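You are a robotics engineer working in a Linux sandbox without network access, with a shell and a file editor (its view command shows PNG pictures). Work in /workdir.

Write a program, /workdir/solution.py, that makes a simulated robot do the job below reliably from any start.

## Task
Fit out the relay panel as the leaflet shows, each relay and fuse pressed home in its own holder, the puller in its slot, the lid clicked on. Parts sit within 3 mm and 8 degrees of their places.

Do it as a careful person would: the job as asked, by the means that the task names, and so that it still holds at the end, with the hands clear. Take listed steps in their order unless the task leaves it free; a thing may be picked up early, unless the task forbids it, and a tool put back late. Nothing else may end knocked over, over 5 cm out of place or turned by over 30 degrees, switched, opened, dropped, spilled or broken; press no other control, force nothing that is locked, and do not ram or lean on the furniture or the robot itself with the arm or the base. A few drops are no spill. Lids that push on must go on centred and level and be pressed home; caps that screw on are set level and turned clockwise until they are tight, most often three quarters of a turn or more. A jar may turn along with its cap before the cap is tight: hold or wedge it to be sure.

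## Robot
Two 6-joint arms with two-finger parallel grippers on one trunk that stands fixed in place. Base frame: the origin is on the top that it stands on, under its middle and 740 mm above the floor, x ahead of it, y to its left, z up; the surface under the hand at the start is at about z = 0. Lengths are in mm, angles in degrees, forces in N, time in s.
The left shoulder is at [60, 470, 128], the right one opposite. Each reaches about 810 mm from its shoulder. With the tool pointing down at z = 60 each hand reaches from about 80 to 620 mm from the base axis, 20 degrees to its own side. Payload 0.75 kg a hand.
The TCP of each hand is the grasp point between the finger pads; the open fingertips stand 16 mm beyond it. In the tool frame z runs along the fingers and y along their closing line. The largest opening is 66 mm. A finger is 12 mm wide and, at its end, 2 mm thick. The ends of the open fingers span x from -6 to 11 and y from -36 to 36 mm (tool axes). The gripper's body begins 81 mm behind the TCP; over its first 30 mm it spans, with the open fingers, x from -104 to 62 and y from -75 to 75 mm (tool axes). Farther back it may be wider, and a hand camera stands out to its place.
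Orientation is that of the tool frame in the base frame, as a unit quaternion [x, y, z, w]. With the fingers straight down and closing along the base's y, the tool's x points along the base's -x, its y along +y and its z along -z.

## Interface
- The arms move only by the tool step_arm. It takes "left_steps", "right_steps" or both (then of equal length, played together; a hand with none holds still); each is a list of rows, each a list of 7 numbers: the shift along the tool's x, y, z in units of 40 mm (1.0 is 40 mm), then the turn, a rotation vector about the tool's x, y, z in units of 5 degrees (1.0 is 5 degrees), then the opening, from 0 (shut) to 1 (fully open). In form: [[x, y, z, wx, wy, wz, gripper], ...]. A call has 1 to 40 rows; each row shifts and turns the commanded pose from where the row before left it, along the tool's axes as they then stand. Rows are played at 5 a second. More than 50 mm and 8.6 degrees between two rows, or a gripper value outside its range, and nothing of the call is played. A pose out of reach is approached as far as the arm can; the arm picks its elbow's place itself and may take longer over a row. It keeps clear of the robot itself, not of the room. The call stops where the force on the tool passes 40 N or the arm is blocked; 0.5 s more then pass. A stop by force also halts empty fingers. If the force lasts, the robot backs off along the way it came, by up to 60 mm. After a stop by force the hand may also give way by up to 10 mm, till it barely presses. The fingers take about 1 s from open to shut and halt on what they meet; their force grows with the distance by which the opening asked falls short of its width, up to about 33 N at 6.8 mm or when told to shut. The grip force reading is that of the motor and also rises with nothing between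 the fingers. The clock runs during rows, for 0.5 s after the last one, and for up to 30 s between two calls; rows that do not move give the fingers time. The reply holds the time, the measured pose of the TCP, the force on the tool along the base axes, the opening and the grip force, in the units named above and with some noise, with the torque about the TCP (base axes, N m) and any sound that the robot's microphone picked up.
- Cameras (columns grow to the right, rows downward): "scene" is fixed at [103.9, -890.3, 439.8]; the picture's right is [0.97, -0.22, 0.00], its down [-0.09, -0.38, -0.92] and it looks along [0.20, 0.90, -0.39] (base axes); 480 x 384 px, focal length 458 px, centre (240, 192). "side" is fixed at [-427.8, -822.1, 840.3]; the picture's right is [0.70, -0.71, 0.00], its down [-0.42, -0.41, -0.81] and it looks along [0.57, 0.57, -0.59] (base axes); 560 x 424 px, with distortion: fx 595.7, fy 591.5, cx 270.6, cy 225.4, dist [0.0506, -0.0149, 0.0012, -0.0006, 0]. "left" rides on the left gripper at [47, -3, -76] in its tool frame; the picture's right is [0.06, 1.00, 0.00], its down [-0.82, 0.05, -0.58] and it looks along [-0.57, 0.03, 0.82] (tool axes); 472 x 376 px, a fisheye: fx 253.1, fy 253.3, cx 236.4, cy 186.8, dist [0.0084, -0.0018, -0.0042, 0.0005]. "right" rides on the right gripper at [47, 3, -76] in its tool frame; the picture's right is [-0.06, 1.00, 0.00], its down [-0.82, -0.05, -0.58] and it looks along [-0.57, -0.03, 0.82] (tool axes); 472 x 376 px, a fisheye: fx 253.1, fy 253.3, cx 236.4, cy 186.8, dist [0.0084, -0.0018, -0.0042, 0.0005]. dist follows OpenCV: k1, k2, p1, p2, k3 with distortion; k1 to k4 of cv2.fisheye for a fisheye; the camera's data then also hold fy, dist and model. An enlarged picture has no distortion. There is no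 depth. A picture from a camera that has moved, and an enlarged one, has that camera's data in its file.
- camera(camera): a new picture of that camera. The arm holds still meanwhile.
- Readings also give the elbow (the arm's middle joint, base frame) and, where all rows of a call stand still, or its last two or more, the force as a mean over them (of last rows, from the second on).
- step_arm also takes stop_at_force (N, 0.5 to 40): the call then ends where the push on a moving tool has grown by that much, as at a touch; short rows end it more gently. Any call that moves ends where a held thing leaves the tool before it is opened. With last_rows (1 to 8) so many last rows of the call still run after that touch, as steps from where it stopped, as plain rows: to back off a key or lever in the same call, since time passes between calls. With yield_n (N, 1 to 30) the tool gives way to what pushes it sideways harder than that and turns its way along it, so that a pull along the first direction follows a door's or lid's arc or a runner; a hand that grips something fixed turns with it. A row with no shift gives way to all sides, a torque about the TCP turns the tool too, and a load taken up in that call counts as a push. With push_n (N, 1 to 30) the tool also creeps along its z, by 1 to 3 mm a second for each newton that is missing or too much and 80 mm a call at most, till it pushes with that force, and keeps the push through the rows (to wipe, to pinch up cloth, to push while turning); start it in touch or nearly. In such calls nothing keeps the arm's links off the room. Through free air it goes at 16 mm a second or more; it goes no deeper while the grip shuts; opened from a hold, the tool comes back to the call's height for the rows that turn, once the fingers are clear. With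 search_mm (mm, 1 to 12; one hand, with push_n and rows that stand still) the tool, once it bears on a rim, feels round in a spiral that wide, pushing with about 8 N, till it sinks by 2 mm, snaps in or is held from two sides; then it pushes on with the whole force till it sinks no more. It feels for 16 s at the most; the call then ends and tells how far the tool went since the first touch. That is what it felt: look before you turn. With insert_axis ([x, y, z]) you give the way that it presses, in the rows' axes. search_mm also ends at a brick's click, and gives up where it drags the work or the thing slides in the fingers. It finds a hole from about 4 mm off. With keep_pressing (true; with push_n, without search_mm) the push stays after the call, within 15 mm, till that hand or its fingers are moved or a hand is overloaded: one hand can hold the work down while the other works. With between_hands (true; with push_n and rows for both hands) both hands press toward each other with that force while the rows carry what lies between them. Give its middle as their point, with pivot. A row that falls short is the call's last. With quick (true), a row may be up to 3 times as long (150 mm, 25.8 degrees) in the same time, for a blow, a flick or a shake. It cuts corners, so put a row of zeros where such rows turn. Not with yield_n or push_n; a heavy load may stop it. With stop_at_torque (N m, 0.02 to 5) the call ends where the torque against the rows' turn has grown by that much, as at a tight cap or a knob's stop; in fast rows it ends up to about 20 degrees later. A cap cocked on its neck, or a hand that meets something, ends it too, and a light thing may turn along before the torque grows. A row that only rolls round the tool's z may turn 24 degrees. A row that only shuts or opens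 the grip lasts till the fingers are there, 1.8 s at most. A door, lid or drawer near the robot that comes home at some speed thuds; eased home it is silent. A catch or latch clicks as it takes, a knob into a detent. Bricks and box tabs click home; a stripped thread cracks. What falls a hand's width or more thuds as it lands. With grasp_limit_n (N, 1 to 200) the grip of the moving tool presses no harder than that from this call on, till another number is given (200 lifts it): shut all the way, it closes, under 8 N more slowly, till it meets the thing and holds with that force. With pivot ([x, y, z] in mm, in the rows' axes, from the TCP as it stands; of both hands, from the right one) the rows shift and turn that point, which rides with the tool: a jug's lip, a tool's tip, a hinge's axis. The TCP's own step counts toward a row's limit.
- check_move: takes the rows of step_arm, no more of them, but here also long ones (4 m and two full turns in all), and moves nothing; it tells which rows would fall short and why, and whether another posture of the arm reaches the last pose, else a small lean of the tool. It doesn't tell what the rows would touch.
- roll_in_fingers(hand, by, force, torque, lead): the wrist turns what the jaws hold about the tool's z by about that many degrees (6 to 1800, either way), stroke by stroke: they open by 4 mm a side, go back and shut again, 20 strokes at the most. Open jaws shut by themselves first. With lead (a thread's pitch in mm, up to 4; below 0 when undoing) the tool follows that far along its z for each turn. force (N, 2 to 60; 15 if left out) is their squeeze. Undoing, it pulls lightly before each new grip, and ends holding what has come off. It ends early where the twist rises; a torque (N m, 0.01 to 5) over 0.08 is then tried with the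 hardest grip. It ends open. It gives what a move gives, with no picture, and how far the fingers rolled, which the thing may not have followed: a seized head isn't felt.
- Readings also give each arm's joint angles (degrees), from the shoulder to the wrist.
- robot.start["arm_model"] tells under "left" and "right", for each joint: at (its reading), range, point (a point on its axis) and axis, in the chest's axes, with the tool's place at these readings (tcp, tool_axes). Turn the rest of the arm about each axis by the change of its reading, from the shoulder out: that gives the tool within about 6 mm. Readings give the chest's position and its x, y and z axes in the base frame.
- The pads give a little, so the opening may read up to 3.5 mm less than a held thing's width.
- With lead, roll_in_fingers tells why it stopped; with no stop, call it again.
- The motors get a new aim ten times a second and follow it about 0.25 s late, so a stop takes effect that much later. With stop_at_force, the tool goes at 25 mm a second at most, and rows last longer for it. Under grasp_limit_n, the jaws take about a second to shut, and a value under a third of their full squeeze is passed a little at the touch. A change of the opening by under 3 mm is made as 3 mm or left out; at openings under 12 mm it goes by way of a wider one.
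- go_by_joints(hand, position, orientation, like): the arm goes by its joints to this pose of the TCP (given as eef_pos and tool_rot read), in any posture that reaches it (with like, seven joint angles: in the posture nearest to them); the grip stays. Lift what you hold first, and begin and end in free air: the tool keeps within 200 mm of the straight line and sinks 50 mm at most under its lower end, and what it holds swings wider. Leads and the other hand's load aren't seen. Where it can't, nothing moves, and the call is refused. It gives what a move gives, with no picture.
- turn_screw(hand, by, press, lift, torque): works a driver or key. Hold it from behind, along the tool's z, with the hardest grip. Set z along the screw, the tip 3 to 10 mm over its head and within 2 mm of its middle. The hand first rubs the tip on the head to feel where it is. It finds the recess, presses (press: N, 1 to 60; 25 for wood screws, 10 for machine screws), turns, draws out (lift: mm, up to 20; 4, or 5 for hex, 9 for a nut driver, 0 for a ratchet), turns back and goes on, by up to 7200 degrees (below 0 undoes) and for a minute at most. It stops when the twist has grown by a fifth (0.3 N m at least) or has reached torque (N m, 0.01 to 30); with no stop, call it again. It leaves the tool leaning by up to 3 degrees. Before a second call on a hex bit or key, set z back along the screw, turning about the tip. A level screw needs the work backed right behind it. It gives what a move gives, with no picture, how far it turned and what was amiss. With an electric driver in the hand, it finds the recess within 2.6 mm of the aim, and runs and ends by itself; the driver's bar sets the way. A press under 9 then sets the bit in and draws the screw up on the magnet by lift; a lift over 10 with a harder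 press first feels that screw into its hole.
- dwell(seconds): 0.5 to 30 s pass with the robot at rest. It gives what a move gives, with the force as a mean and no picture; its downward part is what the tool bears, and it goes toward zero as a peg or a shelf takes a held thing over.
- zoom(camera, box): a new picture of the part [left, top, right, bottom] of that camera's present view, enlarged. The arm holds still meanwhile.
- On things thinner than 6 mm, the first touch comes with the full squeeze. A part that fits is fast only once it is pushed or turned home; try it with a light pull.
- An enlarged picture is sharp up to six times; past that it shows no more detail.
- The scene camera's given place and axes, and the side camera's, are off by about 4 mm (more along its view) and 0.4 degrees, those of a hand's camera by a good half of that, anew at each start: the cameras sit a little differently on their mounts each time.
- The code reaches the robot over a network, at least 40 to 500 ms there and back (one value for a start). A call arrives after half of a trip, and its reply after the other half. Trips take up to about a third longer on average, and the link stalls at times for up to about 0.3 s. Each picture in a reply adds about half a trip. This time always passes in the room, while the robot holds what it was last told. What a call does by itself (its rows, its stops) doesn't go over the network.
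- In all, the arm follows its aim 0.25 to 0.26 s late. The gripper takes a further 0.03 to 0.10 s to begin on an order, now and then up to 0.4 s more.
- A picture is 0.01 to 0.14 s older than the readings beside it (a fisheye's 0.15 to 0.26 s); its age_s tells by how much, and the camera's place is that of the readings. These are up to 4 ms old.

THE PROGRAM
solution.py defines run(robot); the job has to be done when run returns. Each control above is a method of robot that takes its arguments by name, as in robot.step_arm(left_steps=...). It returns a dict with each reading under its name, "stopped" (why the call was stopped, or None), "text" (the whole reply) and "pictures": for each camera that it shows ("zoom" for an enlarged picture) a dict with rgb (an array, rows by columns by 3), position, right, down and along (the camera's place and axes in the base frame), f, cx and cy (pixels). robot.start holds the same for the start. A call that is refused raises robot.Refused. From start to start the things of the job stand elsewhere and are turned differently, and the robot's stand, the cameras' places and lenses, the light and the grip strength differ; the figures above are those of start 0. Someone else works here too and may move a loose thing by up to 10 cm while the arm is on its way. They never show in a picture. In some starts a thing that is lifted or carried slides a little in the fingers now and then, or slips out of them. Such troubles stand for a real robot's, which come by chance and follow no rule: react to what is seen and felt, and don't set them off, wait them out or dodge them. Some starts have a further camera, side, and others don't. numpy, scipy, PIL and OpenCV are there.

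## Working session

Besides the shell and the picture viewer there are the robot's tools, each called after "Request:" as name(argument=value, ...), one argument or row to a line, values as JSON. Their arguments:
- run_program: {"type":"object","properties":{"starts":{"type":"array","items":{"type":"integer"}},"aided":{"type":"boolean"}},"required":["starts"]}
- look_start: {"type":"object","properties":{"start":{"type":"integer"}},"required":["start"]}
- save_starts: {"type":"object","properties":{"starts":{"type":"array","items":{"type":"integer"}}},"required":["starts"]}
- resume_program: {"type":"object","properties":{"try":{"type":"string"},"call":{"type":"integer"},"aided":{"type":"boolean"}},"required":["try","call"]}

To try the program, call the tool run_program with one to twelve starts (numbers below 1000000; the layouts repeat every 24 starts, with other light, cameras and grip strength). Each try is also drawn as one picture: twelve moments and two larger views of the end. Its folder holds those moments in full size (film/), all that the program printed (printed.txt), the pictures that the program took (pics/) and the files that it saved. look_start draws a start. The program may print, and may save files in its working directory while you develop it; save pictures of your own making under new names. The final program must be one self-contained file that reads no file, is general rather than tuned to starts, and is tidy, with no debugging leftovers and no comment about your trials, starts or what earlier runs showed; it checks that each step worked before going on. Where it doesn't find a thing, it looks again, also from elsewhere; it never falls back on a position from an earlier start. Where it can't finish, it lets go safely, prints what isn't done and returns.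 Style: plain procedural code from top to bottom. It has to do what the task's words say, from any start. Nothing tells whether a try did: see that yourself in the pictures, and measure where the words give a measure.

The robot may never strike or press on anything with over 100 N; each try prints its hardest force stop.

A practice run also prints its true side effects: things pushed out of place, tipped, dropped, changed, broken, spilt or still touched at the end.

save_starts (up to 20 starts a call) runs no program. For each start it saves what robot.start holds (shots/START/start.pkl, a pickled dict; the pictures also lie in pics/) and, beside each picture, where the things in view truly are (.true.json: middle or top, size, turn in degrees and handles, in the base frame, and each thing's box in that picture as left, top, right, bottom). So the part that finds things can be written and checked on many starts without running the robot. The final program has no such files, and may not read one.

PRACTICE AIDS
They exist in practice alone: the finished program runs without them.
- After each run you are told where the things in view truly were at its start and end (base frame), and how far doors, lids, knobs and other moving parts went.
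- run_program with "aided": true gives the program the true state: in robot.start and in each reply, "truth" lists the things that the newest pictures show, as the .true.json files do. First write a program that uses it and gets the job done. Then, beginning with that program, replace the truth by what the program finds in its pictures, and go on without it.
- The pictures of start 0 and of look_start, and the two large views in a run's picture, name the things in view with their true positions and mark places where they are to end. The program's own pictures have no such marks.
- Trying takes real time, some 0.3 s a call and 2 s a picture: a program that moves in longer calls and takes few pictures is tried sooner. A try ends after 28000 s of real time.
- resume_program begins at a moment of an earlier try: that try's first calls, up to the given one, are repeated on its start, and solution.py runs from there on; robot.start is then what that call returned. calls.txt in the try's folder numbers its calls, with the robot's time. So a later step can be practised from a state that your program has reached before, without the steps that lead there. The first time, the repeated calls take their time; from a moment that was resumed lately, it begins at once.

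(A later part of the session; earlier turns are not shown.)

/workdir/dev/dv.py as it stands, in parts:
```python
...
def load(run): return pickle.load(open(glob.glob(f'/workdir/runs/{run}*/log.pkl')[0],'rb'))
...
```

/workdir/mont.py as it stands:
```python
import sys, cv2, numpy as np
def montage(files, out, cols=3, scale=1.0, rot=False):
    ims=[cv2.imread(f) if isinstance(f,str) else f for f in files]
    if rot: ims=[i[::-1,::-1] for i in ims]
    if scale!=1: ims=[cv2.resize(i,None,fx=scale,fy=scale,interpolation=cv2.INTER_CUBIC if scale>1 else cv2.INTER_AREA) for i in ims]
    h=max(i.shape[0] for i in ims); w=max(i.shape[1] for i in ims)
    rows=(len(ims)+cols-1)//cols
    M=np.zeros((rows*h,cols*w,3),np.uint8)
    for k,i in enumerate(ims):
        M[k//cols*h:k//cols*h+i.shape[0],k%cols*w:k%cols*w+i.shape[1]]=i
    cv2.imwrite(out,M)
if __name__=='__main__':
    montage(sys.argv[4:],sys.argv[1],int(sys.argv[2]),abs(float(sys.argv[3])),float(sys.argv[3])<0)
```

```bash
cd /workdir/dev; cat src/70_insert* src/90_main*; cat devlog.py
```

```text
# ---------------------------------------------------------------- taking and leaving

def hover_over(hand, T):
    """The pose over a working pose at which the opened hand is clear of everything."""
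    boxes, points, hover = obstacles(), hand_points(66), shifted(T, 25 * UP)
    for height in (25, 35, 45, 60, 80):
        q = joints_for(hand, shifted(T, height * UP))
        if not within_limits(q):
            break
        hover = shifted(T, height * UP)
        if clearance(hand, q, boxes, points) > 18:
            break
    return hover


def lift_off(hand, T):
    """Takes the hand straight up from a working pose."""
    here, hover = tool_at(hand), hover_over(hand, T)
    follow(hand, line_path(hand, here, shifted(here, 9 * UP), 4) + line_path(hand, shifted(here, 9 * UP), hover), rest=0)


def ease_off(hand):
    """Takes the load off a hand that bears on something."""
    for _ in range(8):
        if ARM[hand]["force"][2] < 3.5:
            break
        play(hand, [shifted(ARM[hand]["command"], UP * np.clip(ARM[hand]["force"][2] / 8, 0.6, 3))])
    return not bearing(hand)


def holding(hand, part):
    return ARM[hand]["width"] > min(grip_width(part["kind"], part["in_hand"]), KINDS[part["kind"]]["body"][2]) - 4


def still_there(hand, part):
    """A last look from over the part, since it may have been moved while the hand was on its way."""
    kind, P = part["kind"], part["pose"]
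    view = prepared(photo(hand, part["place"], 90), part["colour"])
    T = fit_part([view], kind, P, (2, 1.5, 1), (P, [0.7, 0.7, 0.7, 1, 1, 1]))
    merit = judge([view], kind, T) @ MERIT
    say("there", merit, middle_of(kind, T) - part["place"])  # dev
    keep("there", pic=view["picture"], T=T, kind=kind, merit=merit)  # dev
    doubted, part["doubted"] = part.get("doubted"), part["place"]
    return merit > (0.35 if kind in ("lid", "puller") else 0.6) or (doubted is not None and np.linalg.norm(doubted - part["place"]) < 3)


def take(hand, part, T, opening):
    """Picks the part up; tells whether the hand holds it."""
    kind, P = part["kind"], part["pose"]
    ARM[hand]["grip"] = opening / 66
    if not travel(hand, hover_over(hand, T), rest=2) or not still_there(hand, part):
        return False
    over = apply(P, part_points(kind))[:, 2].max() - apply(T, FINGERTIP)[:, 2].min()
    slope = -T[2, 1] * T[:3, 1] * [1, 1, 0]
    if miss(hand, T, PAD)[2] > over + 14:
        go_line(hand, shifted(T, (UP + slope) * (over + 9)), 8)
    arrived = creep(hand, shifted(T, slope * over), PAD, over + 2, 1.0)
    for share in (0.66, 0.33) if np.linalg.norm(slope) > 0.05 else ():
        arrived = arrived and creep(hand, shifted(T, slope * over * share), PAD, over * share, 1.5)
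    if arrived and not creep(hand, T, PAD, 0.4, 2.0):
        arrived = miss(hand, T, PAD)[2] < min(3.5, over - 2) and ease_off(hand)
    part["in_hand"] = shifted(inv(T) @ P, -(miss(hand, T, PAD) @ T[:3, :3]) * [1, 0, 1])
    say("take", hand, arrived, miss(hand, T, PAD), opening)  # dev
    if arrived:
        set_grip(hand, 0)
        say("width", ARM[hand]["width"], grip_width(kind, part["in_hand"]))  # dev
    held = arrived and holding(hand, part) and ARM[hand]["width"] < grip_width(kind, part["in_hand"]) + 2
    if not held:
        set_grip(hand, opening)
    lift_off(hand, T)
    if held and holding(hand, part):
        MAP["wrong"].append((part["name"], part["place"]))
        part.update(doubted=None, disturbed=True)
        return True
    return False


def put(hand, part, T):
    """Lays the held part down at a tool pose and lets it go; tells whether it got there."""
    kind = part["kind"]
    hover = hover_over(hand, T)
    if not (travel(hand, shifted(hover, 8 * UP), part) and go_line(hand, shifted(T, 6 * UP), 10) and holding(hand, part)):
        return False
    creep(hand, T, PAD, 0, 3.0)
    ease_off(hand)
    set_pose(part, shifted(T, miss(hand, T, PAD) * [1, 1, 0]) @ part["in_hand"])
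    set_grip(hand, grip_width(kind, part["in_hand"]) + 10)
    lift_off(hand, T)
    return True


def letting_down(hand, part):
    """A tool pose that brings a part, however askew it is held, as low as it gets over a free place."""
    boxes, choices = obstacles(part), []
    held = apply(part["in_hand"], part_points(part["kind"]))
    spots = resting_spots(part, boxes)
    for spot in spots[CHANCE.integers(len(spots), size=600)]:
        R = tool_turn(CHANCE.uniform(0, 360), CHANCE.uniform(-55, 55))
        middle, lowest = R @ held.mean(0), (np.r_[held, FINGERTIP] @ R[2]).min()
        T = pose(R, spot - [*middle[:2], lowest])
        cost = joint_cost(hand, T, 30) + (middle[2] - lowest) / 2 + spot[2]
        if cost < np.inf:
            choices.append((cost + room_cost(hand, T, ARM[hand]["width"] + 10, boxes), len(choices), T))
    return min(choices)[2]


def put_aside(hand, part, index):
    """Gets rid of a part that is still in the hand; unless it is laid down neatly, its place is forgotten."""
    for _ in range(3):
        if not holding(hand, part):
            break
        if part["kind"] == "lid":
            plan = (0, None, part["pose"] @ inv(part["in_hand"]))
        else:
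            plan = resting_plan(part, index, [(0, hand, part["in_hand"])], obstacles(part))
        if plan and put(hand, part, plan[2]):
            return
        if part["kind"] != "lid" and put(hand, part, letting_down(hand, part)):
            part["pose"] = None
            return
    if holding(hand, part):
        here = tool_at(hand)
        go_line(hand, shifted(here, -UP * apply(here, FINGERTIP)[:, 2].min()), 5, free=False, stop_at_force=10)
        set_grip(hand, ARM[hand]["width"] + 10)
        go_line(hand, here, 5)
    say("LOST", part["name"])  # dev
    set_pose(part, None)


def move(part, index):
    """Lays a part where it can be taken to its holder from; tells whether there was a grip for that."""
    kind, P, boxes = part["kind"], part["pose"], obstacles(part)
    grips = []
    for cost, hand, T, opening in moving_grips(kind, P, boxes)[:40]:
        if sum(grip[1] == hand for grip in grips) < 6 and allowed(hand, T):
            grips.append((cost + CHANCE.uniform(0, part.get("failures", 0)), hand, inv(T) @ P, T, opening))
    plan = resting_plan(part, index, grips, boxes) if grips else None
    if plan is None:
        return False
    _, (_, hand, _, T, opening), _, S = plan
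    say("move", hand, plan[0], plan[1][0], round(np.degrees(np.arccos(-T[2, 2]))), middle_of(kind, S))  # dev
    if not take(hand, part, T, opening):
        part["failures"] = part.get("failures", 0) + 1
        return True
    laid = put_pose(kind, S, part["in_hand"])
    if not put(hand, part, plan[2] if laid is None else laid):
        put_aside(hand, part, index)
    return True


def drag(part):
    """Draws a part that no grip can reach into the open under shut fingertips; tells whether there was a way."""
    kind, boxes = part["kind"], obstacles(part)
    points, upward = apply(part["pose"], part_points(kind)) + 2 * UP, np.abs(part["pose"][2, :3])
    top = part["place"] + UP * KINDS[kind]["body"][upward.argmax()] / 2 / upward.max()
    ways = []
    for heading in np.radians(np.arange(0, 360, 20)):
        shift = 45 * rz(heading)[:, 0]
        room = [distances(points + shift * share, boxes).min() for share in np.linspace(0, 1, 10)]
        if min(room) > min(room[0], 5) - 0.5 and room[-1] > 10:
            ways.append((min(room[-1], 35) - np.linalg.norm((top + shift)[:2] - [260, 250 * np.sign(top[1])]) / 4, shift))
    for _, shift in sorted(ways, key=lambda way: -way[0]):
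        for hand, T, point in fingertip_poses(top, HANDS, boxes, shift):
            ARM[hand]["grip"] = 0.0
            if travel(hand, shifted(T, 32 * UP)) and go_line(hand, shifted(T, 10 * UP), 8):
                creep(hand, T, point, 2, 1.0)
                pressed = shifted(T, -5 * UP)
                follow(hand, line_path(hand, tool_at(hand), pressed, 2) + line_path(hand, pressed, shifted(pressed, shift), 3), free=False)
                say("drag", hand, shift, miss(hand, shifted(T, shift), point))  # dev
                lift_off(hand, shifted(T, shift))
                part.update(pose=None, place=part["place"] + 0.8 * shift)
                return True
    return False


# ---------------------------------------------------------------- setting a part into its holder

def watch(hand, target, working):
    """Puts the hand's camera where it sees aslant under the other hand, which is to take the working poses."""
    other, points, choices = other_than(hand), hand_points(66), []
    boxes = obstacles(more=[b for T in working for b in arm_boxes(other, joints_for(other, T))])
    leaning = np.arctan2(*-working[0][1::-1, 2])
    ARM[hand]["grip"] = 1.0
    for bearing in np.radians(np.arange(0, 360, 15)):
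        off = np.degrees(np.arccos(np.cos(bearing - leaning))) if working[0][2, 2] > -0.98 else 125
        for rise, distance in lattice([28, 36, 46], [190, 240, 300], [0])[:, :2] if off > 70 else []:
            ray = rz(bearing) @ ry(-np.radians(rise))[:, 0]
            for yaw, tilt in lattice(np.degrees(bearing) + np.array([0, 150, 180, 210]), [-25, -10, 50], [0])[:, :2]:
                T = pose(tool_turn(yaw, tilt), 0)
                T[:3, 3] = target + ray * distance - T[:3, :3] @ LENS
                seen = apply(inv(T @ ARM[hand]["mount"]), target)
                q = joints_for(hand, T)
                if abs(seen[0]) < 0.55 * seen[2] and -0.6 * seen[2] < seen[1] < 0.5 * seen[2] and within_limits(q, 2):
                    cost = 0.4 * abs(off - 125) + 0.6 * rise + 0.12 * distance + 0.1 * np.degrees(np.abs(q - ARM[hand]["q"])).max()
                    choices.append((cost, len(choices), T, q))
    around = target + lattice([-16, 16], [-16, 16], [-20, 20])
    for _, _, T, q in sorted(choices)[:200]:
        if (not behind_fingers(apply(inv(T), around), LENS, 66).any() and clearance(hand, q, boxes, points) > 30
                and travel(hand, T, rest=2, beside=True)):
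            return True
    return False


def view_on_panel(hand, target, span, colour):
    """A close view whose camera is placed by the panel's marks around the target."""
    picture = photo(hand, target, span)
    view = prepared(picture, colour, on_table=False)
    C = fine_panel(picture, inv(PANEL["pose"]) @ view["camera"], (2.5, 1.5), (0.6, 0.05), 3)[0]
    return dict(view, camera=PANEL["pose"] @ C)


def inspect(hand, part, watched):
    """Measures how the part sits in the hand; gives how well that agrees, and the error of the hand's reckoned pose."""
    kind = part["kind"]
    target = middle_of(kind, tool_at(hand) @ part["in_hand"])
    views = [view_on_panel(h, target, span, part["colour"]) for h, span in ((hand, 100), (other_than(hand), 90))[:1 + watched]]
    tool = views[0]["camera"] @ inv(ARM[hand]["mount"])
    views[0]["free"][:] = 1
    for view in views:
        view.update(holder=tool, opening=ARM[hand]["width"])
    along_fingers = np.abs(part["in_hand"][1, :3])
    spread = np.r_[2.0 - 1.3 * along_fingers, 0.8 + 4 * along_fingers]
    poses, merits = [], []
    for slips in (lattice([0], [0, 4, -4, 8, -8, 14, -14], [0]), lattice([-4, 0, 4], np.arange(-28, 29, 8), [-4, 0, 4])):
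        for x, pitch, z in slips:
            start = tool @ twist_about(PAD, [x, 0, z, 0, pitch, 0]) @ part["in_hand"]
            poses.append(fit_part(views, kind, start, (3, 2, 1.5, 1, 0.7), (start, spread)))
            merits.append(judge(views, kind, poses[-1]) @ [1, 0.3, 0.5, 0])
        if max(merits) > 0.8:
            break
    say("inspect", watched, max(merits), twist_of(inv(tool @ part["in_hand"]) @ poses[int(np.argmax(merits))]), apply(tool @ inv(tool_at(hand)), target) - target)  # dev
    part["in_hand"] = inv(tool) @ poses[int(np.argmax(merits))]
    keep("inspect", pics=[v["picture"] for v in views], cams=[v["camera"] for v in views], tool=tool, T=tool @ part["in_hand"], kind=kind, col=part["colour"], opening=ARM[hand]["width"], merit=max(merits))  # dev
    return max(merits), tool @ inv(tool_at(hand))


def push_down(hand, T, point, least, step, most):
    """Lowers a point of the tool, and presses harder by steps once it bears on something, up to a force.
    Ends sooner if it stands so high over its place or a part is heard to go home; gives that height."""
    gained, presses = 0.0, 0
    for _ in range(45):
        before, force = miss(hand, T, point)[2], ARM[hand]["force"][2]
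        if before < least or force > most or presses * step > most + 3 or went_home():
            break
        if force < 4:
            moved = nudge(hand, T, point, 1.0, slack=0.15)
        else:
            moved = nudge(hand, T, point, gained, pressing(hand, ARM[hand]["q"], point, step), slack=0.3)
        gained = np.clip(before - miss(hand, T, point)[2], 0, 1.5)
        presses += force >= 4 and gained < 1
        TRACE.append([force >= 4, *miss(hand, T, point), ARM[hand]["force"][2]])  # dev
        if not moved:
            break
    return miss(hand, T, point)[2]


def went_home():
    """Whether a part was heard to go home, and not to come out again."""
    return [sound for sound in ["pop"] + LINK["heard"] if sound in ("snap", "click", "pop")][-1] != "pop"


def work_in(hand, part, goal):
    """Feels the part into its holder and pushes it most of the way; tells whether it seems to have gone in."""
    size = KINDS[part["kind"]]
    T, tip = goal @ inv(part["in_hand"]), apply(part["in_hand"], -size["blades"][3] * UP)
    LINK["heard"] = []
    go_line(hand, shifted(T, UP * (size["way"] + 8)), 3)
    n = LINK["robot"].n; TRACE.clear()  # dev
    if not creep(hand, T, tip, size["way"] + 3, size["aim"], 2.0):
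        return False
    say("hover", LINK["robot"].n - n, miss(hand, T, tip) @ goal[:3, :3], turn_of(inv(T) @ tool_at(hand)))  # dev
    height = push_down(hand, T, tip, size["way"] - 2.2, 3, size["probe"])
    if height < size["way"] - 2.2:
        height = push_down(hand, T, tip, size["short"], 3, size["push"])
    say("work", *[np.r_[(t[1:4] @ goal[:3, :3])[:2], size["way"] - t[3], t[4]].round(1).tolist() for k, t in enumerate(TRACE) if t[0] or k + 1 == len(TRACE) or TRACE[k + 1][0]])  # dev
    keep("work", trace=TRACE, kind=part["kind"])  # dev
    follow(hand, [ARM[hand]["q"]], free=False)
    return went_home() or height < size["held"]


def stands_in(hand, part, goal, watched):
    """Whether a small fuse, which turns easily in the grip, is seen to stand upright in its slots."""
    _, error = inspect(hand, part, watched)
    off = twist_of(inv(goal) @ error @ tool_at(hand) @ part["in_hand"])
    say("stands", off)  # dev
    return went_home() or bool(np.all(np.abs(off) < [2.0, 2.0, 4.2, 14, 6, 6]))


def set_in(hand, part, goal):
    """Takes the held part to its holder and works it in; tells whether it is left there."""
    kind, way = part["kind"], KINDS[part["kind"]]["way"]
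    T = goal @ inv(part["in_hand"])
    above = shifted(T, UP * (way + 12))
    if not (travel(hand, shifted(T, UP * (way + 38)), part) and go_line(hand, above, 8, rest=2)):
        return False
    watched = holding(hand, part) and watch(other_than(hand), middle_of(kind, above @ part["in_hand"]), [above, T])
    for aside in ((0, 0), (0, 0), (0, 0.6), (0, -0.6), (0.9, 0), (-0.9, 0)):
        if not holding(hand, part):
            return False
        merit, error = inspect(hand, part, watched)
        aim = inv(error) @ goal @ twist([*aside, 0, 0, 0, 0])
        T = aim @ inv(part["in_hand"])
        if merit < 0.35 or setting_cost(hand, kind, shifted(aim, UP), part["in_hand"], obstacles(part)) == np.inf:
            break
        if work_in(hand, part, aim) and (kind != "mini" or went_home() or stands_in(hand, part, goal, watched)):
            set_pose(part, goal)
            set_grip(hand, grip_width(kind, part["in_hand"]) + 6)
            lift_off(hand, T)
            return True
        above = shifted(T, UP * (way + 12))
        go_line(hand, above, 5, rest=2)
    go_line(hand, shifted(above, 26 * UP))
    return False


def press_home(part, hands):
    """Presses on the part's head with shut fingertips; tells whether it went home."""
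    head = apply(part["pose"], UP * KINDS[part["kind"]]["body"][2])
    for most, (hand, T, point) in zip((30, 42, 42), fingertip_poses(head, hands, obstacles(part))):
        ARM[hand]["grip"] = 0.0
        if not (travel(hand, shifted(T, 32 * UP)) and go_line(hand, shifted(T, 12 * UP), 8)):
            continue
        creep(hand, T, point, 6, 0.8)
        TRACE.clear()  # dev
        height = push_down(hand, T, point, -2, 6, most)
        say("press", hand, round(np.degrees(np.arccos(-T[2, 2]))), np.round([t[3] for t in TRACE if t[0]], 1), miss(hand, T, point), ARM[hand]["force"], LINK["heard"])  # dev
        lift_off(hand, T)
        if went_home() or (most > 30 and abs(height) < 1.3):
            return True
        if height < -2 or height > KINDS[part["kind"]]["way"]:
            break
    return False
TRACE = []  # dev


# ---------------------------------------------------------------- the job

PATIENCE = 9000


def make_room(part):
    """Looks at the part's neighbours, or else moves the nearest one away; tells whether anything changed."""
    if not moving_grips(part["kind"], part["pose"], obstacles(loose=False)):
        return False
    near = [other for other in PARTS if other is not part and other["kind"] not in ("lid", "puller")
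            and other["place"] is not None and np.linalg.norm(other["place"] - part["place"]) < 75]
    for other in sorted(near, key=lambda o: (o["pose"] is not None, np.linalg.norm(o["place"] - part["place"]))):
        if other["pose"] is None:
            look_at(other)
            return True
        holder = [k for k, (name, *_) in enumerate(HOLDERS) if name == other["name"] and k not in PANEL["filled"]]
        if look_at(other) and move(other, holder[0]):
            return True
    return False


def fit(name, index):
    """Brings a part of that name home to a holder (the lid has no index); tells whether it sits there."""
    for _ in range(12):
        part = find(name) if LINK["clock"] < PATIENCE else None
        if part is None:
            return False
        kind = part["kind"]
        plans = direct_plans(kind, part["pose"], index, obstacles(part)) if is_level(part["pose"]) else []
        plan = next((plan for plan in plans[:6] if allowed(plan[1], plan[2])), None)
        if plan is None or (plan[0] > 3.5 or part.get("failures", 0) % 3 == 2) and kind not in ("lid", "puller") and not part.get("staged"):
            part["staged"] = True
            if kind != "lid" and (move(part, index) or plan is None and (make_room(part) or drag(part))):
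                continue
            if plan is None:
                return False
        _, hand, T, opening, goal = plan
        say("direct", hand, plan[0], round(np.degrees(np.arccos(-T[2, 2]))))  # dev
        if take(hand, part, T, opening):
            if not set_in(hand, part, goal):
                put_aside(hand, part, index)
            elif kind == "puller" or went_home() or press_home(part, [hand, other_than(hand)]):
                PARTS[:] = [other for other in PARTS if other is not part]
                ROOM["seated"] += part_boxes(part)[:1]
                PANEL["filled"][index] = True
                return True
        part.update(failures=part.get("failures", 0) + 1, staged=False)
    return False


def run(robot):
    wake_arms(robot)
    draw_panel()
    PARTS[:] = [dict(name=name, kind=kind, colour=colour_of(name), place=None, pose=None)
                for name, kind, *_ in HOLDERS + [("lid", "lid")]]
    if not get_bearings():
        print("Nothing is done: the panel, the racks or the leaflet could not be made out.")
        return
    fit_all()


def fit_all():
    for index, (name, *_) in list(enumerate(HOLDERS)) * 2:
        if index not in PANEL["filled"]:
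            mark(index)  # dev
            fit(name, index)
    if len(PANEL["filled"]) == len(HOLDERS):
        mark(None)  # dev
        fit("lid", None)
    for hand in HANDS:
        go_home(hand)
    print("Not done: " + ", ".join(part["name"] for part in PARTS) if PARTS else "The panel is fitted out and closed.")

import pickle, time, os, traceback
np.set_printoptions(precision=1, suppress=True, linewidth=200)
LIMIT = 6300
class Late(BaseException): pass
class Proxy:
    def __init__(s, robot):
        s.r = robot; s.start = robot.start; s.Refused = robot.Refused; s.log = []; s.n = 0; s.clock = 0; s.t0 = time.time()
    def __getattr__(s, name):
        f = getattr(s.r, name)
        def call(**kw):
            s.n += 1
            if time.time() - s.t0 > LIMIT: raise Late()
            r = f(**kw)
            s.log.append(dict(n=s.n, name=name, kw=kw, r={k: v for k, v in r.items() if k != 'pictures'}))
            s.last = r; s.clock = r.get('clock', s.clock)
            if r.get('stopped') or 'out of reach' in r['text']: say('STOP', list(kw)[0], r.get('stopped'), r['text'][:150].replace('\n',' '))
            for l in r['text'].split('\n'):
                if 'sound' in l or 'heard' in l: say('SOUND', l)
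            return r
        return call
KEEP = []
def say(*a):
    r = LINK['robot']; open('trace.txt', 'a').write(' '.join([f'{r.n}/{r.clock:.0f}'] + [f'{x:.2f}' if isinstance(x, (float, np.floating)) else str(x) for x in a]) + '\n')
def keep(name, **kw):
    for p in kw.get('pics', []) + ([kw['pic']] if 'pic' in kw else []):
        if 'jpg' not in p: p['jpg'] = cv2.imencode('.jpg', p['rgb'], [1, 95])[1]
    slim = lambda p: {k: v for k, v in p.items() if k != 'rgb'}
    if 'pics' in kw: kw['pics'] = [slim(p) for p in kw['pics']]
    if 'pic' in kw: kw['pic'] = slim(kw['pic'])
    with open('keep.pkl', 'ab') as f: pickle.dump(dict(name=name, n=LINK['robot'].n, **kw), f)
def state(): return pickle.loads(pickle.dumps(dict(ARM=ARM, PANEL={k: v for k, v in PANEL.items() if k not in ('marks', 'whole', 'sights')}, ROOM=ROOM, PARTS=PARTS, MAP={k: v.astype(np.float16) if k in ('colours', 'edges') else v for k, v in MAP.items()})))
def mark(index):
    say('=====', index, HOLDERS[index][0] if index is not None else 'lid'); keep('mark', index=index, st=state())
def restore(st):
    draw_panel()
    for k, v in st.items():
        if k == 'PARTS': PARTS[:] = v
        else: globals()[k].update({a: b.astype(np.float32) if getattr(b, 'dtype', 0) == np.float16 else b for a, b in v.items()})
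def kept(folder):
    with open(folder + '/keep.pkl', 'rb') as f:
        while True:
            try: yield pickle.load(f)
            except EOFError: return
def resume_at(robot, folder, index):
    LINK.update(robot=robot, heard=[]); restore([k for k in kept('/workdir/runs/' + folder) if k['name'] == 'mark' and k['index'] == index][0]['st']); note(robot.start)
    for h in HANDS: resync(h)
real_fit = fit
def fit(name, index):
    try: return real_fit(name, index)
    except Exception:
        say('CRASH', traceback.format_exc()[-700:]); LINK['crashes'] = LINK.get('crashes', 0) + 1
        if LINK['crashes'] > 3: raise
        for h in HANDS:
            resync(h)
            if ARM[h]['grip'] < .01: set_grip(h, 40)
            go_line(h, shifted(tool_at(h), 40 * UP))
real_run = run
def run(robot):
    p = Proxy(robot); t = time.time(); c = time.process_time()
    try: globals().get('main', real_run)(p)
    except Late: print('late')
    except Exception: print(traceback.format_exc()[-100:]); say('CRASH', traceback.format_exc()[-900:])
    finally:
        pickle.dump(dict(log=p.log), open('log.pkl', 'wb'))
        print('calls', p.n, 'clock', round(p.clock), 'real', round(time.time() - t), 'cpu', round(time.process_time() - c))
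```

```bash
cd /workdir/dev; cp -r src src_ctx7; cat dv.py ed.py sm.py tr.sh; ls ../runs | tail -15; python3 - <<'E'
import pickle
s=pickle.load(open('/workdir/shots/0/start.pkl','rb'))
for h in ('left','right'):
    m=s['arm_model'][h]
    print(h, m.keys() if isinstance(m,dict) else type(m))
    for j in (m['joints'] if 'joints' in m else m): print(j)
E
```

```text
import sys,pickle,glob; sys.path.insert(0,'/workdir'); sys.path.insert(0,'/workdir/dev')
import lib
from lib import *
from mont import montage
np.set_printoptions(precision=2,suppress=True,linewidth=200)
def load(run): return pickle.load(open(glob.glob(f'/workdir/runs/{run}*/log.pkl')[0],'rb'))
def restore(st):
    for k,v in st.items():
        g=getattr(lib,k); g.clear(); (g.update if isinstance(v,dict) else g.extend)(v)
def bgr(p,g=1): return np.ascontiguousarray((255*(p['rgb'][...,::-1]/255.)**g).astype(np.uint8))
def line(im,p,C,X,col,s=1):
    uv=(project(p,apply(inv(C),X))+.5)*s-.5
    cv2.polylines(im,[np.round(uv*16).astype(np.int32)],False,col,1,cv2.LINE_AA,4)
def setup(run):
    D=load(run); restore(pickle.load(open('/workdir/dev/st.pkl','rb'))[int(run[9:])] if run.startswith('012') else [k for k in D['keep'] if k['name']=='state'][-1]['st'])
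    for k in D['keep']:
        if 'pic' in k: k['pic'].setdefault('opening',66.)
    for h in HANDS:
        if 'tint' not in ARM[h]: ARM[h]['tint']=table_tint([k['pic'] for k in D['keep'] if k['name'] in('cal','survey') and k['pic']['hand']==h])
    return D
def mapim(M,s=1): 
    im=np.uint8(np.clip(M[::-1,::-1,::-1]*190,0,255)); return np.ascontiguousarray(im if s==1 else cv2.resize(im,None,fx=s,fy=s,interpolation=cv2.INTER_CUBIC))

KIND={h[0]:h[1] for h in HOLDERS}
def colour(n): return 'white' if 'puller' in n else n.split()[-2]
def overlay(view,kind,T,span=60,size=200,g=.8):
    p=view['picture']; C=view['camera']; c=middle_of(kind,T); x=apply(inv(C),c); uv=project(p,x); k=size/(p['f']*span/np.linalg.norm(x))
    M=np.array([[k,0,size/2-k*uv[0]],[0,k,size/2-k*uv[1]]]); im=cv2.warpAffine(bgr(p,g),M,(size,size),flags=cv2.INTER_AREA if k<1 else cv2.INTER_CUBIC)
    m,a,l,o,rim,bl=seen_edges(kind,apply(inv(T),C[:3,3]))
    for mi,ai,li,r,b in zip(m,a,l,rim,bl):
        e=project(p,apply(inv(C)@T,[mi-ai*li*.3,mi+ai*li*.3]))@M[:,:2].T+M[:,2]
        cv2.line(im,*[tuple(int(v) for v in np.round(q*16)) for q in e],(0,255,0) if r else (255,0,255) if b else (255,255,0),1,cv2.LINE_AA,4)
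    return im
def kept(run):
    with open(f'/workdir/runs/{run}/keep.pkl','rb') as f:
        while True:
            try: k=pickle.load(f)
            except EOFError: return
            yield k
def rgb(p):
    if 'rgb' not in p: p['rgb']=cv2.imdecode(p['jpg'],1)
    return p
def state_at(run,n):
    """restores the last mark before call n and replays looks"""
    K=[k for k in kept(run) if k['n']<=n]; m=[k for k in K if k['name'] in('mark','map')][-1]
    draw_panel(); st=m['st']
    for k,v in st.items():
        if k=='PARTS': PARTS[:]=v
        else: getattr(lib,k).update({a:b.astype(np.float32) if getattr(b,'dtype',0)==np.float16 else b for a,b in v.items()})
    L=pickle.load(open(f'/workdir/runs/{run}/log.pkl','rb'))['log']; LINK.update(heard=[])
    r=[e['r'] for e in L if e['n']<=n and 'left_eef_pos' in e['r']][-1]; note(r)
    return K,L
import json
def truth(s):
    T={}
    for f in glob.glob(f'/workdir/shots/{s}/pics/*.true.json'):
        J=json.load(open(f)); J=J if isinstance(J,list) else J.get('things',J)
        for t in J:
            m=t.get('centre')
            if m is not None: T[(t['name'],tuple(np.round(m)))]=np.array(m)
    return [(n,m) for (n,_),m in T.items()]
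def sub(f,a,b):
    f='/workdir/dev/src/'+f; s=open(f).read(); assert s.count(a)==1,(f,a,s.count(a)); open(f,'w').write(s.replace(a,b))
def between(f,a,b,new):
    f='/workdir/dev/src/'+f; s=open(f).read(); i=s.index(a); j=s.index(b,i) if b else len(s); open(f,'w').write(s[:i]+new+s[j:])
import sys,re,glob
# one line per start: per part calls and events
for d in sorted(glob.glob(f'/workdir/runs/{sys.argv[1]}_start*'),key=lambda s:int(s.split('start')[1])):
    out=[]; cur=None
    for l in open(d+'/trace.txt'):
        m=re.match(r'(\d+)/\d+ (.*)',l)
        if not m: continue
        t=m.group(2); w=t.split()[0]
        if w=='=====': cur=[t.split()[1],'']; out.append(cur); continue
        if cur is None: continue
        c={'move':'m','direct':'D','work':'w','press':'p','SURVEY':'S','LOST':'L','drag':'g','CRASH':'!','STOP':'X','REFUSED':'R'}.get(w,'')
        if w=='take' and 'False' in t: c='f'
        if w=='SOUND' and 'pop' in t: c='P'
        if w=='SOUND' and 'thud' in t: c='T'
        cur[1]+=c
    print(d.split('start')[1],' '.join(f'{a}:{b}' for a,b in out if b not in ('Dw','mDw','Dwp','mDwp')))
#!/bin/bash
# tr.sh folder index count [occurrence]
awk -v p="===== $2 " -v o=${4:-1} 'index($0,p){c++} c>=o' /workdir/runs/$1/trace.txt | grep -v -e ' there [01]\.[6-9]' -e ' there 1' -e width | sed 's/STOP.*limit at/STOP/; s/(the readings.*//; s/  */ /g; s/\[ /[/g; s/ \]/]/g; s/ heard 0//; s/^\([0-9]*\)\/[0-9]*/\1/' | cut -c1-150 | head -$3
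032_start1
032_start2
032_start3
033_start0
033_start1
033_start10
033_start11
033_start2
033_start3
033_start4
033_start5
033_start6
033_start7
033_start8
033_start9
left dict_keys(['at', 'range', 'point', 'axis', 'slides', 'tcp', 'tool_axes'])
at
range
point
axis
slides
tcp
tool_axes
right dict_keys(['at', 'range', 'point', 'axis', 'slides', 'tcp', 'tool_axes'])
at
range
point
axis
slides
tcp
tool_axes
```

```bash
cd /workdir/dev; python3 sm.py 033; nproc; free -g
```

```text
0 3:mSDw 5:mDmDwXp 6:gmmmDw 10:mXLmDwp 12:SDwp 14:mDwwp 18:Dww
1 0:SmmDwp 6:mDDwp 13:Sg 16:Dwwwp 17:mDww 13:mDwpmDwp
2 11:Dww
3 8:mDmDmDmDmDmD 17:mDDmDw 8:mDmDXTLSmDmDmmDm
4 0:mSDwp 5:mDDw 6:mDXTLSmDwp 13:mDwww 15:SmDw
5 8:mDwwp 12:mDww 14:Dwwp
6 0:mDDfmfDfDfmfDfDfmfDfD 2:SS 4:mSmmmmmmmmmmm 8:mmmmmmmmmmmm 18:mmmmmmmmmmmm 0:mfmDwp 2:SDw 18:m
7 1:mSDwp 3:gmDw 7:Dww 11:mDwwp 17:mDwpgmDwp
8 0:gDw 6:mDww 7:mDwpp 10:mDwwwp 13: 16:gDwpmDwp 18:Dwww 13:
9 6:mDDmDDDmDDDm 9:mXmXmXmXmXmDwp 16:mDwwp 6:DDDmDDDmDDDm
10 0:ggmXLSmDwp 5:mDwXp 6:mDww 7:XXXRRRXRRRRRRXRRRRRRRRXXXRRRRRRRXRRRXRRRXRRXXXmDw 15:SmDDwp
11 2:mSmDwp 5:mDwwp 6:mDmDmDmDmDmD 11:mXLmDwp 12:gmDwXwp 16:SmDw 6:mDmDmDmDmDmD
2
               total        used        free      shared  buff/cache   available
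Mem:               3           0           2           0           1           3
Swap:              0           0           0
```

```bash
cd /workdir/dev; python3 - <<'E'
import pickle
for k in (0,3):
  s=pickle.load(open(f'/workdir/shots/{k}/start.pkl','rb'))
  for h in ('left','right'):
    m=s['arm_model'][h]
    print(h, m['range'])
E
./tr.sh 033_start3 8 40; echo; ./tr.sh 033_start9 9 40
```

```text
left [[-175.0, 175.0], [-104.0, 70.0], [0.0, 0.0], [2.0, 178.0], [-175.0, 175.0], [-105.0, 126.0], [-175.0, 175.0]]
right [[-175.0, 175.0], [-104.0, 70.0], [0.0, 0.0], [2.0, 178.0], [-175.0, 175.0], [-105.0, 126.0], [-175.0, 175.0]]
left [[-175.0, 175.0], [-104.0, 70.0], [0.0, 0.0], [2.0, 178.0], [-175.0, 175.0], [-105.0, 126.0], [-175.0, 175.0]]
right [[-175.0, 175.0], [-104.0, 70.0], [0.0, 0.0], [2.0, 178.0], [-175.0, 175.0], [-105.0, 126.0], [-175.0, 175.0]]
709 ===== 8 large green fuse
714 see maxi green 1.41 0.35 [335. -328.2 4.2]
714 move right 10.74 3.21 0 [268. -240.9 21.4]
724 take right True [-0.4 0.3 0.8] 44.40
742 see maxi green 1.40 0.34 [267.8 -241.2 22.4]
742 direct right 2.58 64
762 take right True [-0.9 0.6 1.6] 39.20
781 see maxi green 1.23 0.21 [435.7 -448.6 5.1]
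781 move right 7.99 0.10 0 [258. -258.4 21.4]
793 take right True [0.3 -0.2 0.] 39.20
806 see maxi green 1.41 0.38 [257.9 -258. 22.]
806 direct right 2.64 63
819 take right True [0.1 1.5 2.] 39.20
832 see maxi green 1.46 0.36 [95.6 -244.1 4.3]
834 move right 9.22 1.40 42 [262. -201.4 21.4]
847 take right True [0.5 0.1 0.9] 39.20
865 see maxi green 1.30 0.39 [261.4 -200.6 22.6]
865 direct right 2.48 64
884 take right True [-0.2 -0.1 1.2] 39.20
899 see maxi green 1.39 0.32 [392.1 -272.9 4.6]
899 move right 9.56 2.04 0 [270. -249.7 21.4]
913 take right True [0.2 0.1 0.] 39.20
932 see maxi green 1.36 0.36 [269.9 -250.7 22.1]
932 direct right 2.63 63
951 take right True [-0.5 -0.3 2.] 39.20
964 see maxi green 1.36 0.32 [393.7 -223.9 4.1]
964 move right 7.89 0.38 0 [272. -219. 21.4]
974 take right True [-0.8 -0.4 0.2] 39.20
991 see maxi green 1.33 0.36 [271.8 -219.7 22.3]
991 direct right 2.56 64
1009 take right True [0.1 0.6 1.4] 39.20
1022 see maxi green 1.30 0.24 [308.2 -379.2 4.5]
1022 move right 8.30 0.74 0 [266. -254. 21.4]
1031 take right True [-0.7 0.1 0.8] 39.20
1046 see maxi green 1.29 0.34 [265.3 -253.8 21.7]
1046 direct right 2.65 63
1064 take right True [-0.8 -1. 1.7] 39.20
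1072 ===== 9 small orange fuse
1077 see mini orange 1.20 0.31 [42.3 237. 2.5]
1077 direct left 1.43 52

1152 ===== 9 small orange fuse
1157 see mini orange 1.32 0.37 [192.6 403.8 3.8]
1173 move left 6.95 3.36 15 [450. 480. 2.5]
1174 STOP left_steps None clock: 1590.1 left_eef_pos: [205.8, 451.5, 88.9] left_tool_rot: [0.506, 0.835, -0.017, -0.218] left_contact_force: [1.4, 1.1
1179 see mini orange 1.32 0.37 [192.8 403.8 4.3]
1195 move left 7.93 4.09 15 [402. 480. 2.5]
1196 STOP left_steps None clock: 1603.4 left_eef_pos: [204.8, 451.3, 89.8] left_tool_rot: [0.497, 0.839, -0.018, -0.219] left_contact_force: [1.4, 1.2
1201 see mini orange 1.31 0.37 [192.5 403.7 4.1]
1216 move left 8.77 4.96 15 [414. 468. 2.5]
1217 STOP left_steps None clock: 1616.8 left_eef_pos: [205.8, 451.0, 88.7] left_tool_rot: [0.503, 0.836, -0.015, -0.219] left_contact_force: [0.7, 0.4
1222 see mini orange 1.30 0.36 [192.5 403.8 3.7]
1237 move left 7.15 3.88 30 [402. 480. 2.5]
1238 STOP left_steps None clock: 1630.7 left_eef_pos: [206.5, 446.2, 86.3] left_tool_rot: [0.48, 0.842, -0.026, -0.244] left_contact_force: [1.2, 1.3,
1243 see mini orange 1.29 0.34 [192.5 403.4 3.3]
1259 move left 8.85 4.80 30 [390. 420. 2.5]
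1260 STOP left_steps None clock: 1644.9 left_eef_pos: [205.5, 448.4, 86.7] left_tool_rot: [0.491, 0.835, -0.027, -0.246] left_contact_force: [0.9, 1.2
1265 see mini orange 1.30 0.36 [192.7 403.6 4.]
1281 move left 9.05 5.03 0 [366. 396. 2.5]
1290 take left True [-0.5 -0.2 0.8] 28.90
1303 see mini orange 1.30 0.30 [366.2 395.4 1.9]
1303 direct left 1.44 46
1321 take left True [-0.2 0.2 1.1] 29.10
1328 inspect True 0.92 [-0.2 -0. 0.6 0.1 0.1 -0.1] [0.3 -0.4 -0.2]
1343 hover 14 [-0.2 -0.2 9.2] [-0.3 0.6 -0.]
1354 work [0.5, -0.2, 0.8, 6.0] [1.1, -0.6, 1.9, 10.2] [0.7, -0.5, 3.4, 9.8] [0.7, -0.5, 3.9, 11.4]
1357 inspect True 0.82 [-0.4 1.3 0.1 7. 0. 0.] [0.3 -0.3 0.2]
1357 stands [0.4 1. 3.3 6.4 0.7 0.1]
1370 SOUND heard: snap
1370 press left 0 [4.2 0.2] [-1.2 1.9 0.2] [1. -0.8 14.5] ['snap']
1371 ===== 10 small red fuse
1375 see mini red 1.41 0.30 [113.1 140.3 2.8]
1375 move left 5.24 0.87 15 [438. 480. 2.5]
1384 take left True [-0.9 0.3 0.6] 29.10
1396 see mini red 1.25 0.22 [437.3 480.2 2.8]
1396 direct left 1.60 46
1410 take left True [0.1 -0.7 1.2] 29.10
1417 inspect True 0.84 [-0.1 -0.3 -0.5 -4. 0.1 -0.1] [0.3 -0.3 -0.1]
1429 hover 11 [0.3 0.3 9.6] [0.3 -0.4 -0.2]
1438 work [0.0, -0.5, -0.0, 4.5] [0.2, -0.9, 0.7, 6.0] [-0.2, -0.7, 1.4, 8.4] [-0.1, -0.6, 2.4, 10.8] [-0.2, 0.3, 3.4, 11.0] [-0.2, 1.8, 4.4, 17.5]
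1441 inspect True 0.82 [-0.3 -0.1 0.8 1. -0. -0.] [0.2 -0.5 -0.2]
```

```bash
cd /workdir/dev; python3 - <<'E'
import pickle,numpy as np
L=pickle.load(open('/workdir/runs/033_start9/log.pkl','rb'))['log']
for e in L:
    if e['n'] in (1174,):
        print(e['name'], len(e['kw']['left_steps'])); print(e['r']['text'])
    if 1158<=e['n']<=1173: print(e['n'], e['name'], e['r']['text'][:300].replace('\n',' '))
E
grep -h "range" ../runs/033_start0/calls.txt | head -2; python3 - <<'E'
# Observed extremes of joints over all runs
import pickle,glob,numpy as np
A=[]
for f in glob.glob('/workdir/runs/03[0-3]*/log.pkl'):
    for e in pickle.load(open(f,'rb'))['log']:
        for h in('left','right'):
            k=h+'_joint angles'
            if k in e['r']: A.append(e['r'][k])
A=np.array(A); print(A.min(0),A.max(0))
E
```

```text
1158 check_move left hand would fall short: row 6 (row 6: the arm would meet the robot's body; short by 87.0 mm and 0.0 degrees; no clear posture reaches the last pose from here; it does with the tool turned by [3.0, 20.0, 22.0] degrees about the base axes)
1159 check_move left hand would fall short: row 6 (row 6: the arm would meet the robot's body; short by 87.0 mm and 0.0 degrees; no clear posture reaches the last pose from here; it does with the tool turned by [3.0, 18.0, 24.0] degrees about the base axes)
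1160 check_move left hand would fall short: row 6 (row 6: the arm would meet the robot's body; short by 87.0 mm and 0.0 degrees; no clear posture reaches the last pose from here; it does with the tool turned by [3.0, 18.0, 24.0] degrees about the base axes)
1161 check_move left hand would fall short: row 6 (row 6: the arm would meet the robot's body; short by 91.0 mm and 0.0 degrees; no clear posture reaches the last pose from here; it does with the tool turned by [3.0, 22.0, 20.0] degrees about the base axes)
1162 check_move left hand would fall short: row 6 (row 6: the arm would meet the robot's body; short by 86.0 mm and 0.0 degrees; no clear posture reaches the last pose from here; it does with the tool turned by [1.0, 8.0, 13.0] degrees about the base axes)
1163 check_move left hand would fall short: row 6 (row 6: the arm would meet the robot's body; short by 86.0 mm and 0.0 degrees; no clear posture reaches the last pose from here; it does with the tool turned by [1.0, 8.0, 13.0] degrees about the base axes)
1164 check_move left hand would fall short: row 6 (row 6: the arm would meet the robot's body; short by 89.0 mm and 0.0 degrees; no clear posture reaches the last pose from here; it does with the tool turned by [3.0, 22.0, 20.0] degrees about the base axes)
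1165 check_move left hand would fall short: row 6 (row 6: the arm would meet the robot's body; short by 91.0 mm and 0.0 degrees; no clear posture reaches the last pose from here)
1166 check_move left hand would fall short: row 6 (row 6: the arm would meet the robot's body; short by 87.0 mm and 0.0 degrees; no clear posture reaches the last pose from here; it does with the tool turned by [3.0, 22.0, 20.0] degrees about the base axes)
1167 check_move left hand would fall short: row 6 (row 6: the arm would meet the robot's body; short by 87.0 mm and 0.0 degrees; no clear posture reaches the last pose from here; it does with the tool turned by [3.0, 19.0, 23.0] degrees about the base axes)
1168 check_move left hand would fall short: row 6 (row 6: the arm would meet the robot's body; short by 88.0 mm and 0.0 degrees; no clear posture reaches the last pose from here)
1169 check_move left hand would fall short: row 6 (row 6: the arm would meet the robot's body; short by 87.0 mm and 0.0 degrees; no clear posture reaches the last pose from here; it does with the tool turned by [3.0, 16.0, 25.0] degrees about the base axes)
1170 check_move every row is in reach
1171 check_move every row is in reach
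1172 check_move every row is in reach
1173 check_move every row is in reach
step_arm 14
clock: 1590.1
left_eef_pos: [205.8, 451.5, 88.9]
left_tool_rot: [0.506, 0.835, -0.017, -0.218]
left_contact_force: [1.4, 1.1, 1.5]
left_wrist_torque: [0.06, 0.05, -0.06]
left_grip_width: 29.1
left_gripper_force: 0.0
left_joint angles: [14.4, -15.4, 0.0, 138.5, -5.3, 81.7, -46.1]
left_elbow: [39.0, 476.0, 433.2]
left hand out of reach, approached as far as the arm can: row 3 (row 3: the arm would meet the robot's body; short by 7.0 mm and 5.0 degrees)
right_eef_pos: [291.2, -451.7, 253.0]
right_tool_rot: [-0.01, 1.0, -0.027, 0.012]
right_contact_force: [1.7, 0.9, 0.5]
right_wrist_torque: [0.02, -0.07, -0.02]
right_grip_width: 66.0
right_gripper_force: 0.0
right_joint angles: [7.2, -24.5, 0.0, 109.4, -3.2, 94.2, 5.7]
right_elbow: [-10.0, -478.9, 426.1]
left joints allow a turn about the tool's z of: [130.0, -220.0]
chest position: [0.2, -0.1, 128.0]
chest axes: [[1.0, 0.0, 0.0], [0.0, 1.0, 0.0], [0.0, 0.0, 1.0]]
[ -21.5  -52.     0.    31.5 -131.3   15.9 -166.5] [ 76.6  64.5   0.  164.8 146.  118.1 165.3]
```

```bash
cd /workdir/dev; grep -l check_move e*.py ../runs/*/calls.txt | head -12; for f in $(grep -l check_move e*.py); do echo "## $f"; cat $f | head -40; done; grep -n "JOINT_HIGH =" src_ctx*/10_geom.py base.py 2>/dev/null
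```

```text
e13.py
e14.py
e3.py
e4.py
../runs/004_start0/calls.txt
../runs/007_start0/calls.txt
../runs/009_start0/calls.txt
../runs/023_start0/calls.txt
../runs/024_start0/calls.txt
../runs/026_start0/calls.txt
../runs/026_start3/calls.txt
../runs/026_start7/calls.txt
## e13.py
def main(robot):
    LINK.update(robot=robot,heard=0); restore(pickle.load(open('/workdir/dev/st.pkl','rb'))[0]); note(robot.start)
    for h in HANDS: resync(h)
    L=pickle.load(open('/workdir/dev/lid0.pkl','rb')); ROOM['all']=[box(np.eye(4),(-100,-700,0),(800,700,75))]
    hand='left'; rays=[]
    for target,span,slant in ((L[:3,3]+UP*55,300,0),(L[:3,3]+UP*55,130,45),(L[:3,3]+UP*55,130,50),(apply(L,[0,100,22]),130,55),(apply(L,[0,-100,22]),130,55),(apply(PANEL['pose'],[-62,110,-8]),90,55),(apply(PANEL['pose'],[-62,0,-8]),90,55),(apply(PANEL['pose'],[0,110,-8]),90,55)):
        ray=go_to_view(hand,target,215,rays[-2:],slant); rays.append(ray); keep('p',pic=photo(hand,target,span))
    q=ARM['right']['q']; C=ARM['right']['command']
    for x,y,yaw in ((170.8,-374,-78),(170.8,-374,102),(190,-374,-78),(210,-374,-78),(170.8,-374,12),(170.8,-374,-168)):
        T=pose(tool_turn(yaw,0),[x,y,16]); A=shifted(T,UP*100); row=lambda A,B:row_between(A,B,.5)
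        r=robot.check_move(right_steps=[row(C,A),row(A,T)]); print(x,y,yaw,np.degrees(inverse('right',T)).round(),{k:v for k,v in r.items() if k not in('text','pictures')} if x>200 else r['text'][:260])
    keep('state',st=state())
## e14.py
def main(robot):
    wake_arms(robot); rng=np.random.default_rng(0); hand='right'; C=ARM[hand]['command']; X=[]
    while len(X)<420:
        near=len(X)<300
        r=rng.uniform(100,250) if near else rng.uniform(250,600); a=np.radians(rng.uniform(-30,74) if near else rng.uniform(55,88))
        T=pose(tool_turn(rng.uniform(0,360),rng.uniform(-56,45)*(rng.random()<.75)),[60+r*np.cos(a),-470+r*np.sin(a),rng.uniform(12,60) if rng.random()<.7 else rng.uniform(60,250)])
        q=inverse(hand,T)
        if not within_limits(q): continue
        q0=ARM[hand]['q']; P=[C]+[forward(hand,q0+(q-q0)*s) for s in np.linspace(.2,1,5)]
        t=robot.check_move(right_steps=[row_between(A,B,.5) for A,B in zip(P,P[1:])])['text']; X.append((q,t))
    keep('X',X=X); print(X[0][1],[x[1] for x in X if 'short' not in x[1]][:1])
## e3.py
def run(robot):
    A={h:Arm(robot,h) for h in SIDE}
    for h in SIDE:
        A[h].go(pose(toolR(0,0),[300,330*SIDE[h],230]))
    def sweep(h,name,Ts,labels):
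        cur=A[h].cmd; q0=ik(h,cur); q1=ik(h,Ts[0])
        P=[cur]+[fk(h,q0+(q1-q0)*i/5) for i in range(1,5)]+Ts
        r=robot.check_move(**{h+'_steps':[row(a,b,1) for a,b in zip(P,P[1:])]})
        t=r['text']; import re
        m=re.search(r'row (\d+):',t)
        print(h,name,'first bad',(labels[int(m.group(1))-5] if int(m.group(1))>=5 else 'approach') if m else None,'|',t[:200].replace('left hand would fall short','').replace('right hand would fall short',''))
    for h in SIDE:
        for q1,q2,q4 in ((-20,140,60),(10,110,60),(40,70,70),(-20,110,90)):
            a=np.arange(60,125,2); sweep(h,f'waist+ {q1} {q2}',[fk(h,np.radians([x,q1,q2,0,q4,0])) for x in a],a)
        a=np.arange(20,-45,-2); sweep(h,'waist-',[fk(h,np.radians([x,10,110,0,60,0])) for x in a],a)
        for head in (0,45,70):
            for tilt,roll in ((0,0),(0,180),(0,90),(30,0),(30,170)):
                a=np.arange(260,90,-5); Ts=[]
                hd=-SIDE[h]*np.radians(head)
                for r in a:
                    R=rz(hd)@ry(np.radians(tilt))@DOWN@rz(np.radians(min(roll,165)))
                    Ts.append(pose(R,shoulder(h)*[1,1,0]+rz(hd)@[r,0,18]))
                sweep(h,f'near head {head} tilt {tilt} roll {roll}',Ts,a)
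    # gripper views
    A['right'].go(pose(toolR(90,-55),[300,-120,200]))
    for yaw in (0,-90,90):
        A['left'].go(pose(toolR(yaw,0),[300,130,220]),g=0.3,hold=6)
        robot.zoom(camera='right',box=[136,60,336,260])
        robot.zoom(camera='scene',box=[170,0,340,150])
## e4.py
def run(robot):
    log=[]
    try: main(robot,log)
    finally: pickle.dump(log,open('log.pkl','wb'))
def main(robot,log):
    A={h:Arm(robot,h) for h in SIDE}
    def rec(h,name,**kw): log.append(dict(h=h,name=name,cmd=A[h].cmd.copy(),r=clean(A[h].r),**kw))
    def sync(h,T):
        A[h].r=robot.go_by_joints(hand=h,position=list(T[:3,3]),orientation=list(Rot.from_matrix(T[:3,:3]).as_quat())); A[h].cmd=T.copy(); rec(h,'sync')
    def zoom(h,name,u,v,s):
        c=robot.zoom(camera=h,box=[int(u-s/2),int(v-s/2),int(u+s/2),int(v+s/2)]); rec(h,name,pic=c['pictures']['zoom'])
    def aim(h,tgt,yaw,tilt,d):
        R=toolR(yaw,tilt); ax=R@np.array([-0.45,0,0.89])
        T=pose(R,np.array(tgt)-ax*d-R@np.array([47,0,-76]))
        if not ok(ik(h,T)): print('bad',tgt,yaw,tilt); return False
        A[h].go(T,hold=3); rec(h,'move'); return True
    sync('left',pose(toolR(0,0),[300,330,230]))
    h='right'; a=A[h]
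    for w in (76,77,80,85,90,100,115,140):
        q=ik(h,a.cmd); P=[a.cmd]+[fk(h,np.r_[np.radians(x),q[1:]]) for x in (60,w)]
        print(w,robot.check_move(right_steps=[row(x,y,1) for x,y in zip(P,P[1:])])['text'][28:])
    T=pose(toolR(-90,40),[270,-60,90]); sync(h,T); q0=ik(h,T)
    for i in range(3): a.r=robot.dwell(seconds=0.5); rec(h,'dwell')
    for d in (0.5,1,1.25,1.5,1.6,1.7,1.8,2.3,2,1.7,1.4,1.1,0.8,0.5,0.2,0.1,0,-2,2):
        a.go(fk(h,q0+np.radians(d)*np.array([1,-1,1,1,-1,1]))); rec(h,'step',d=d)
        if d in (1.5,2.3,-2,2):
            for i in range(3): a.r=robot.dwell(seconds=0.5); rec(h,'dwell')
    # press on the panel's top, tilted
    for yaw,tilt in ((-90,40),(0,40),(0,0)):
        R=toolR(yaw,tilt); p=np.array([282,-70,0])-R[:,2]*16
        sync(h,pose(R,p+[0,0,110])); a.go(pose(R,p+[0,0,55]),joint=False,g=0,hold=5); rec(h,'above')
        for z in (45,40,35,30,25,20,25,30,40,55):
            a.go(pose(R,p+[0,0,z]),joint=False,hold=3)
            rec(h,'press',z=z,**({'pic':robot.camera(camera=h)['pictures'][h]} if z in (45,30,20,55) else {}))
            if a.r['stopped']: break
        a.go(pose(R,p+[0,0,110]),joint=False,g=1)
    sync(h,pose(toolR(0,0),[350,-200,150]))
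    for name,p in (('brown',[443,-183,8]),('maxi',[375,-227,4]),('sgreen',[454,-97,3]),('blue',[378,-448,8])):
        for yaw,tilt in ((-20,20),(-110,10)):
            if aim(h,p,yaw,tilt,165): zoom(h,name,236,150,130)
src_ctx5/10_geom.py:13:JOINT_HIGH = np.radians([74.5, 65, 171, 168, 120, 168])
src_ctx6/10_geom.py:13:JOINT_HIGH = np.radians([74.5, 65, 171, 168, 120, 168])
src_ctx7/10_geom.py:13:JOINT_HIGH = np.radians([74.5, 65, 171, 168, 120, 168])
```

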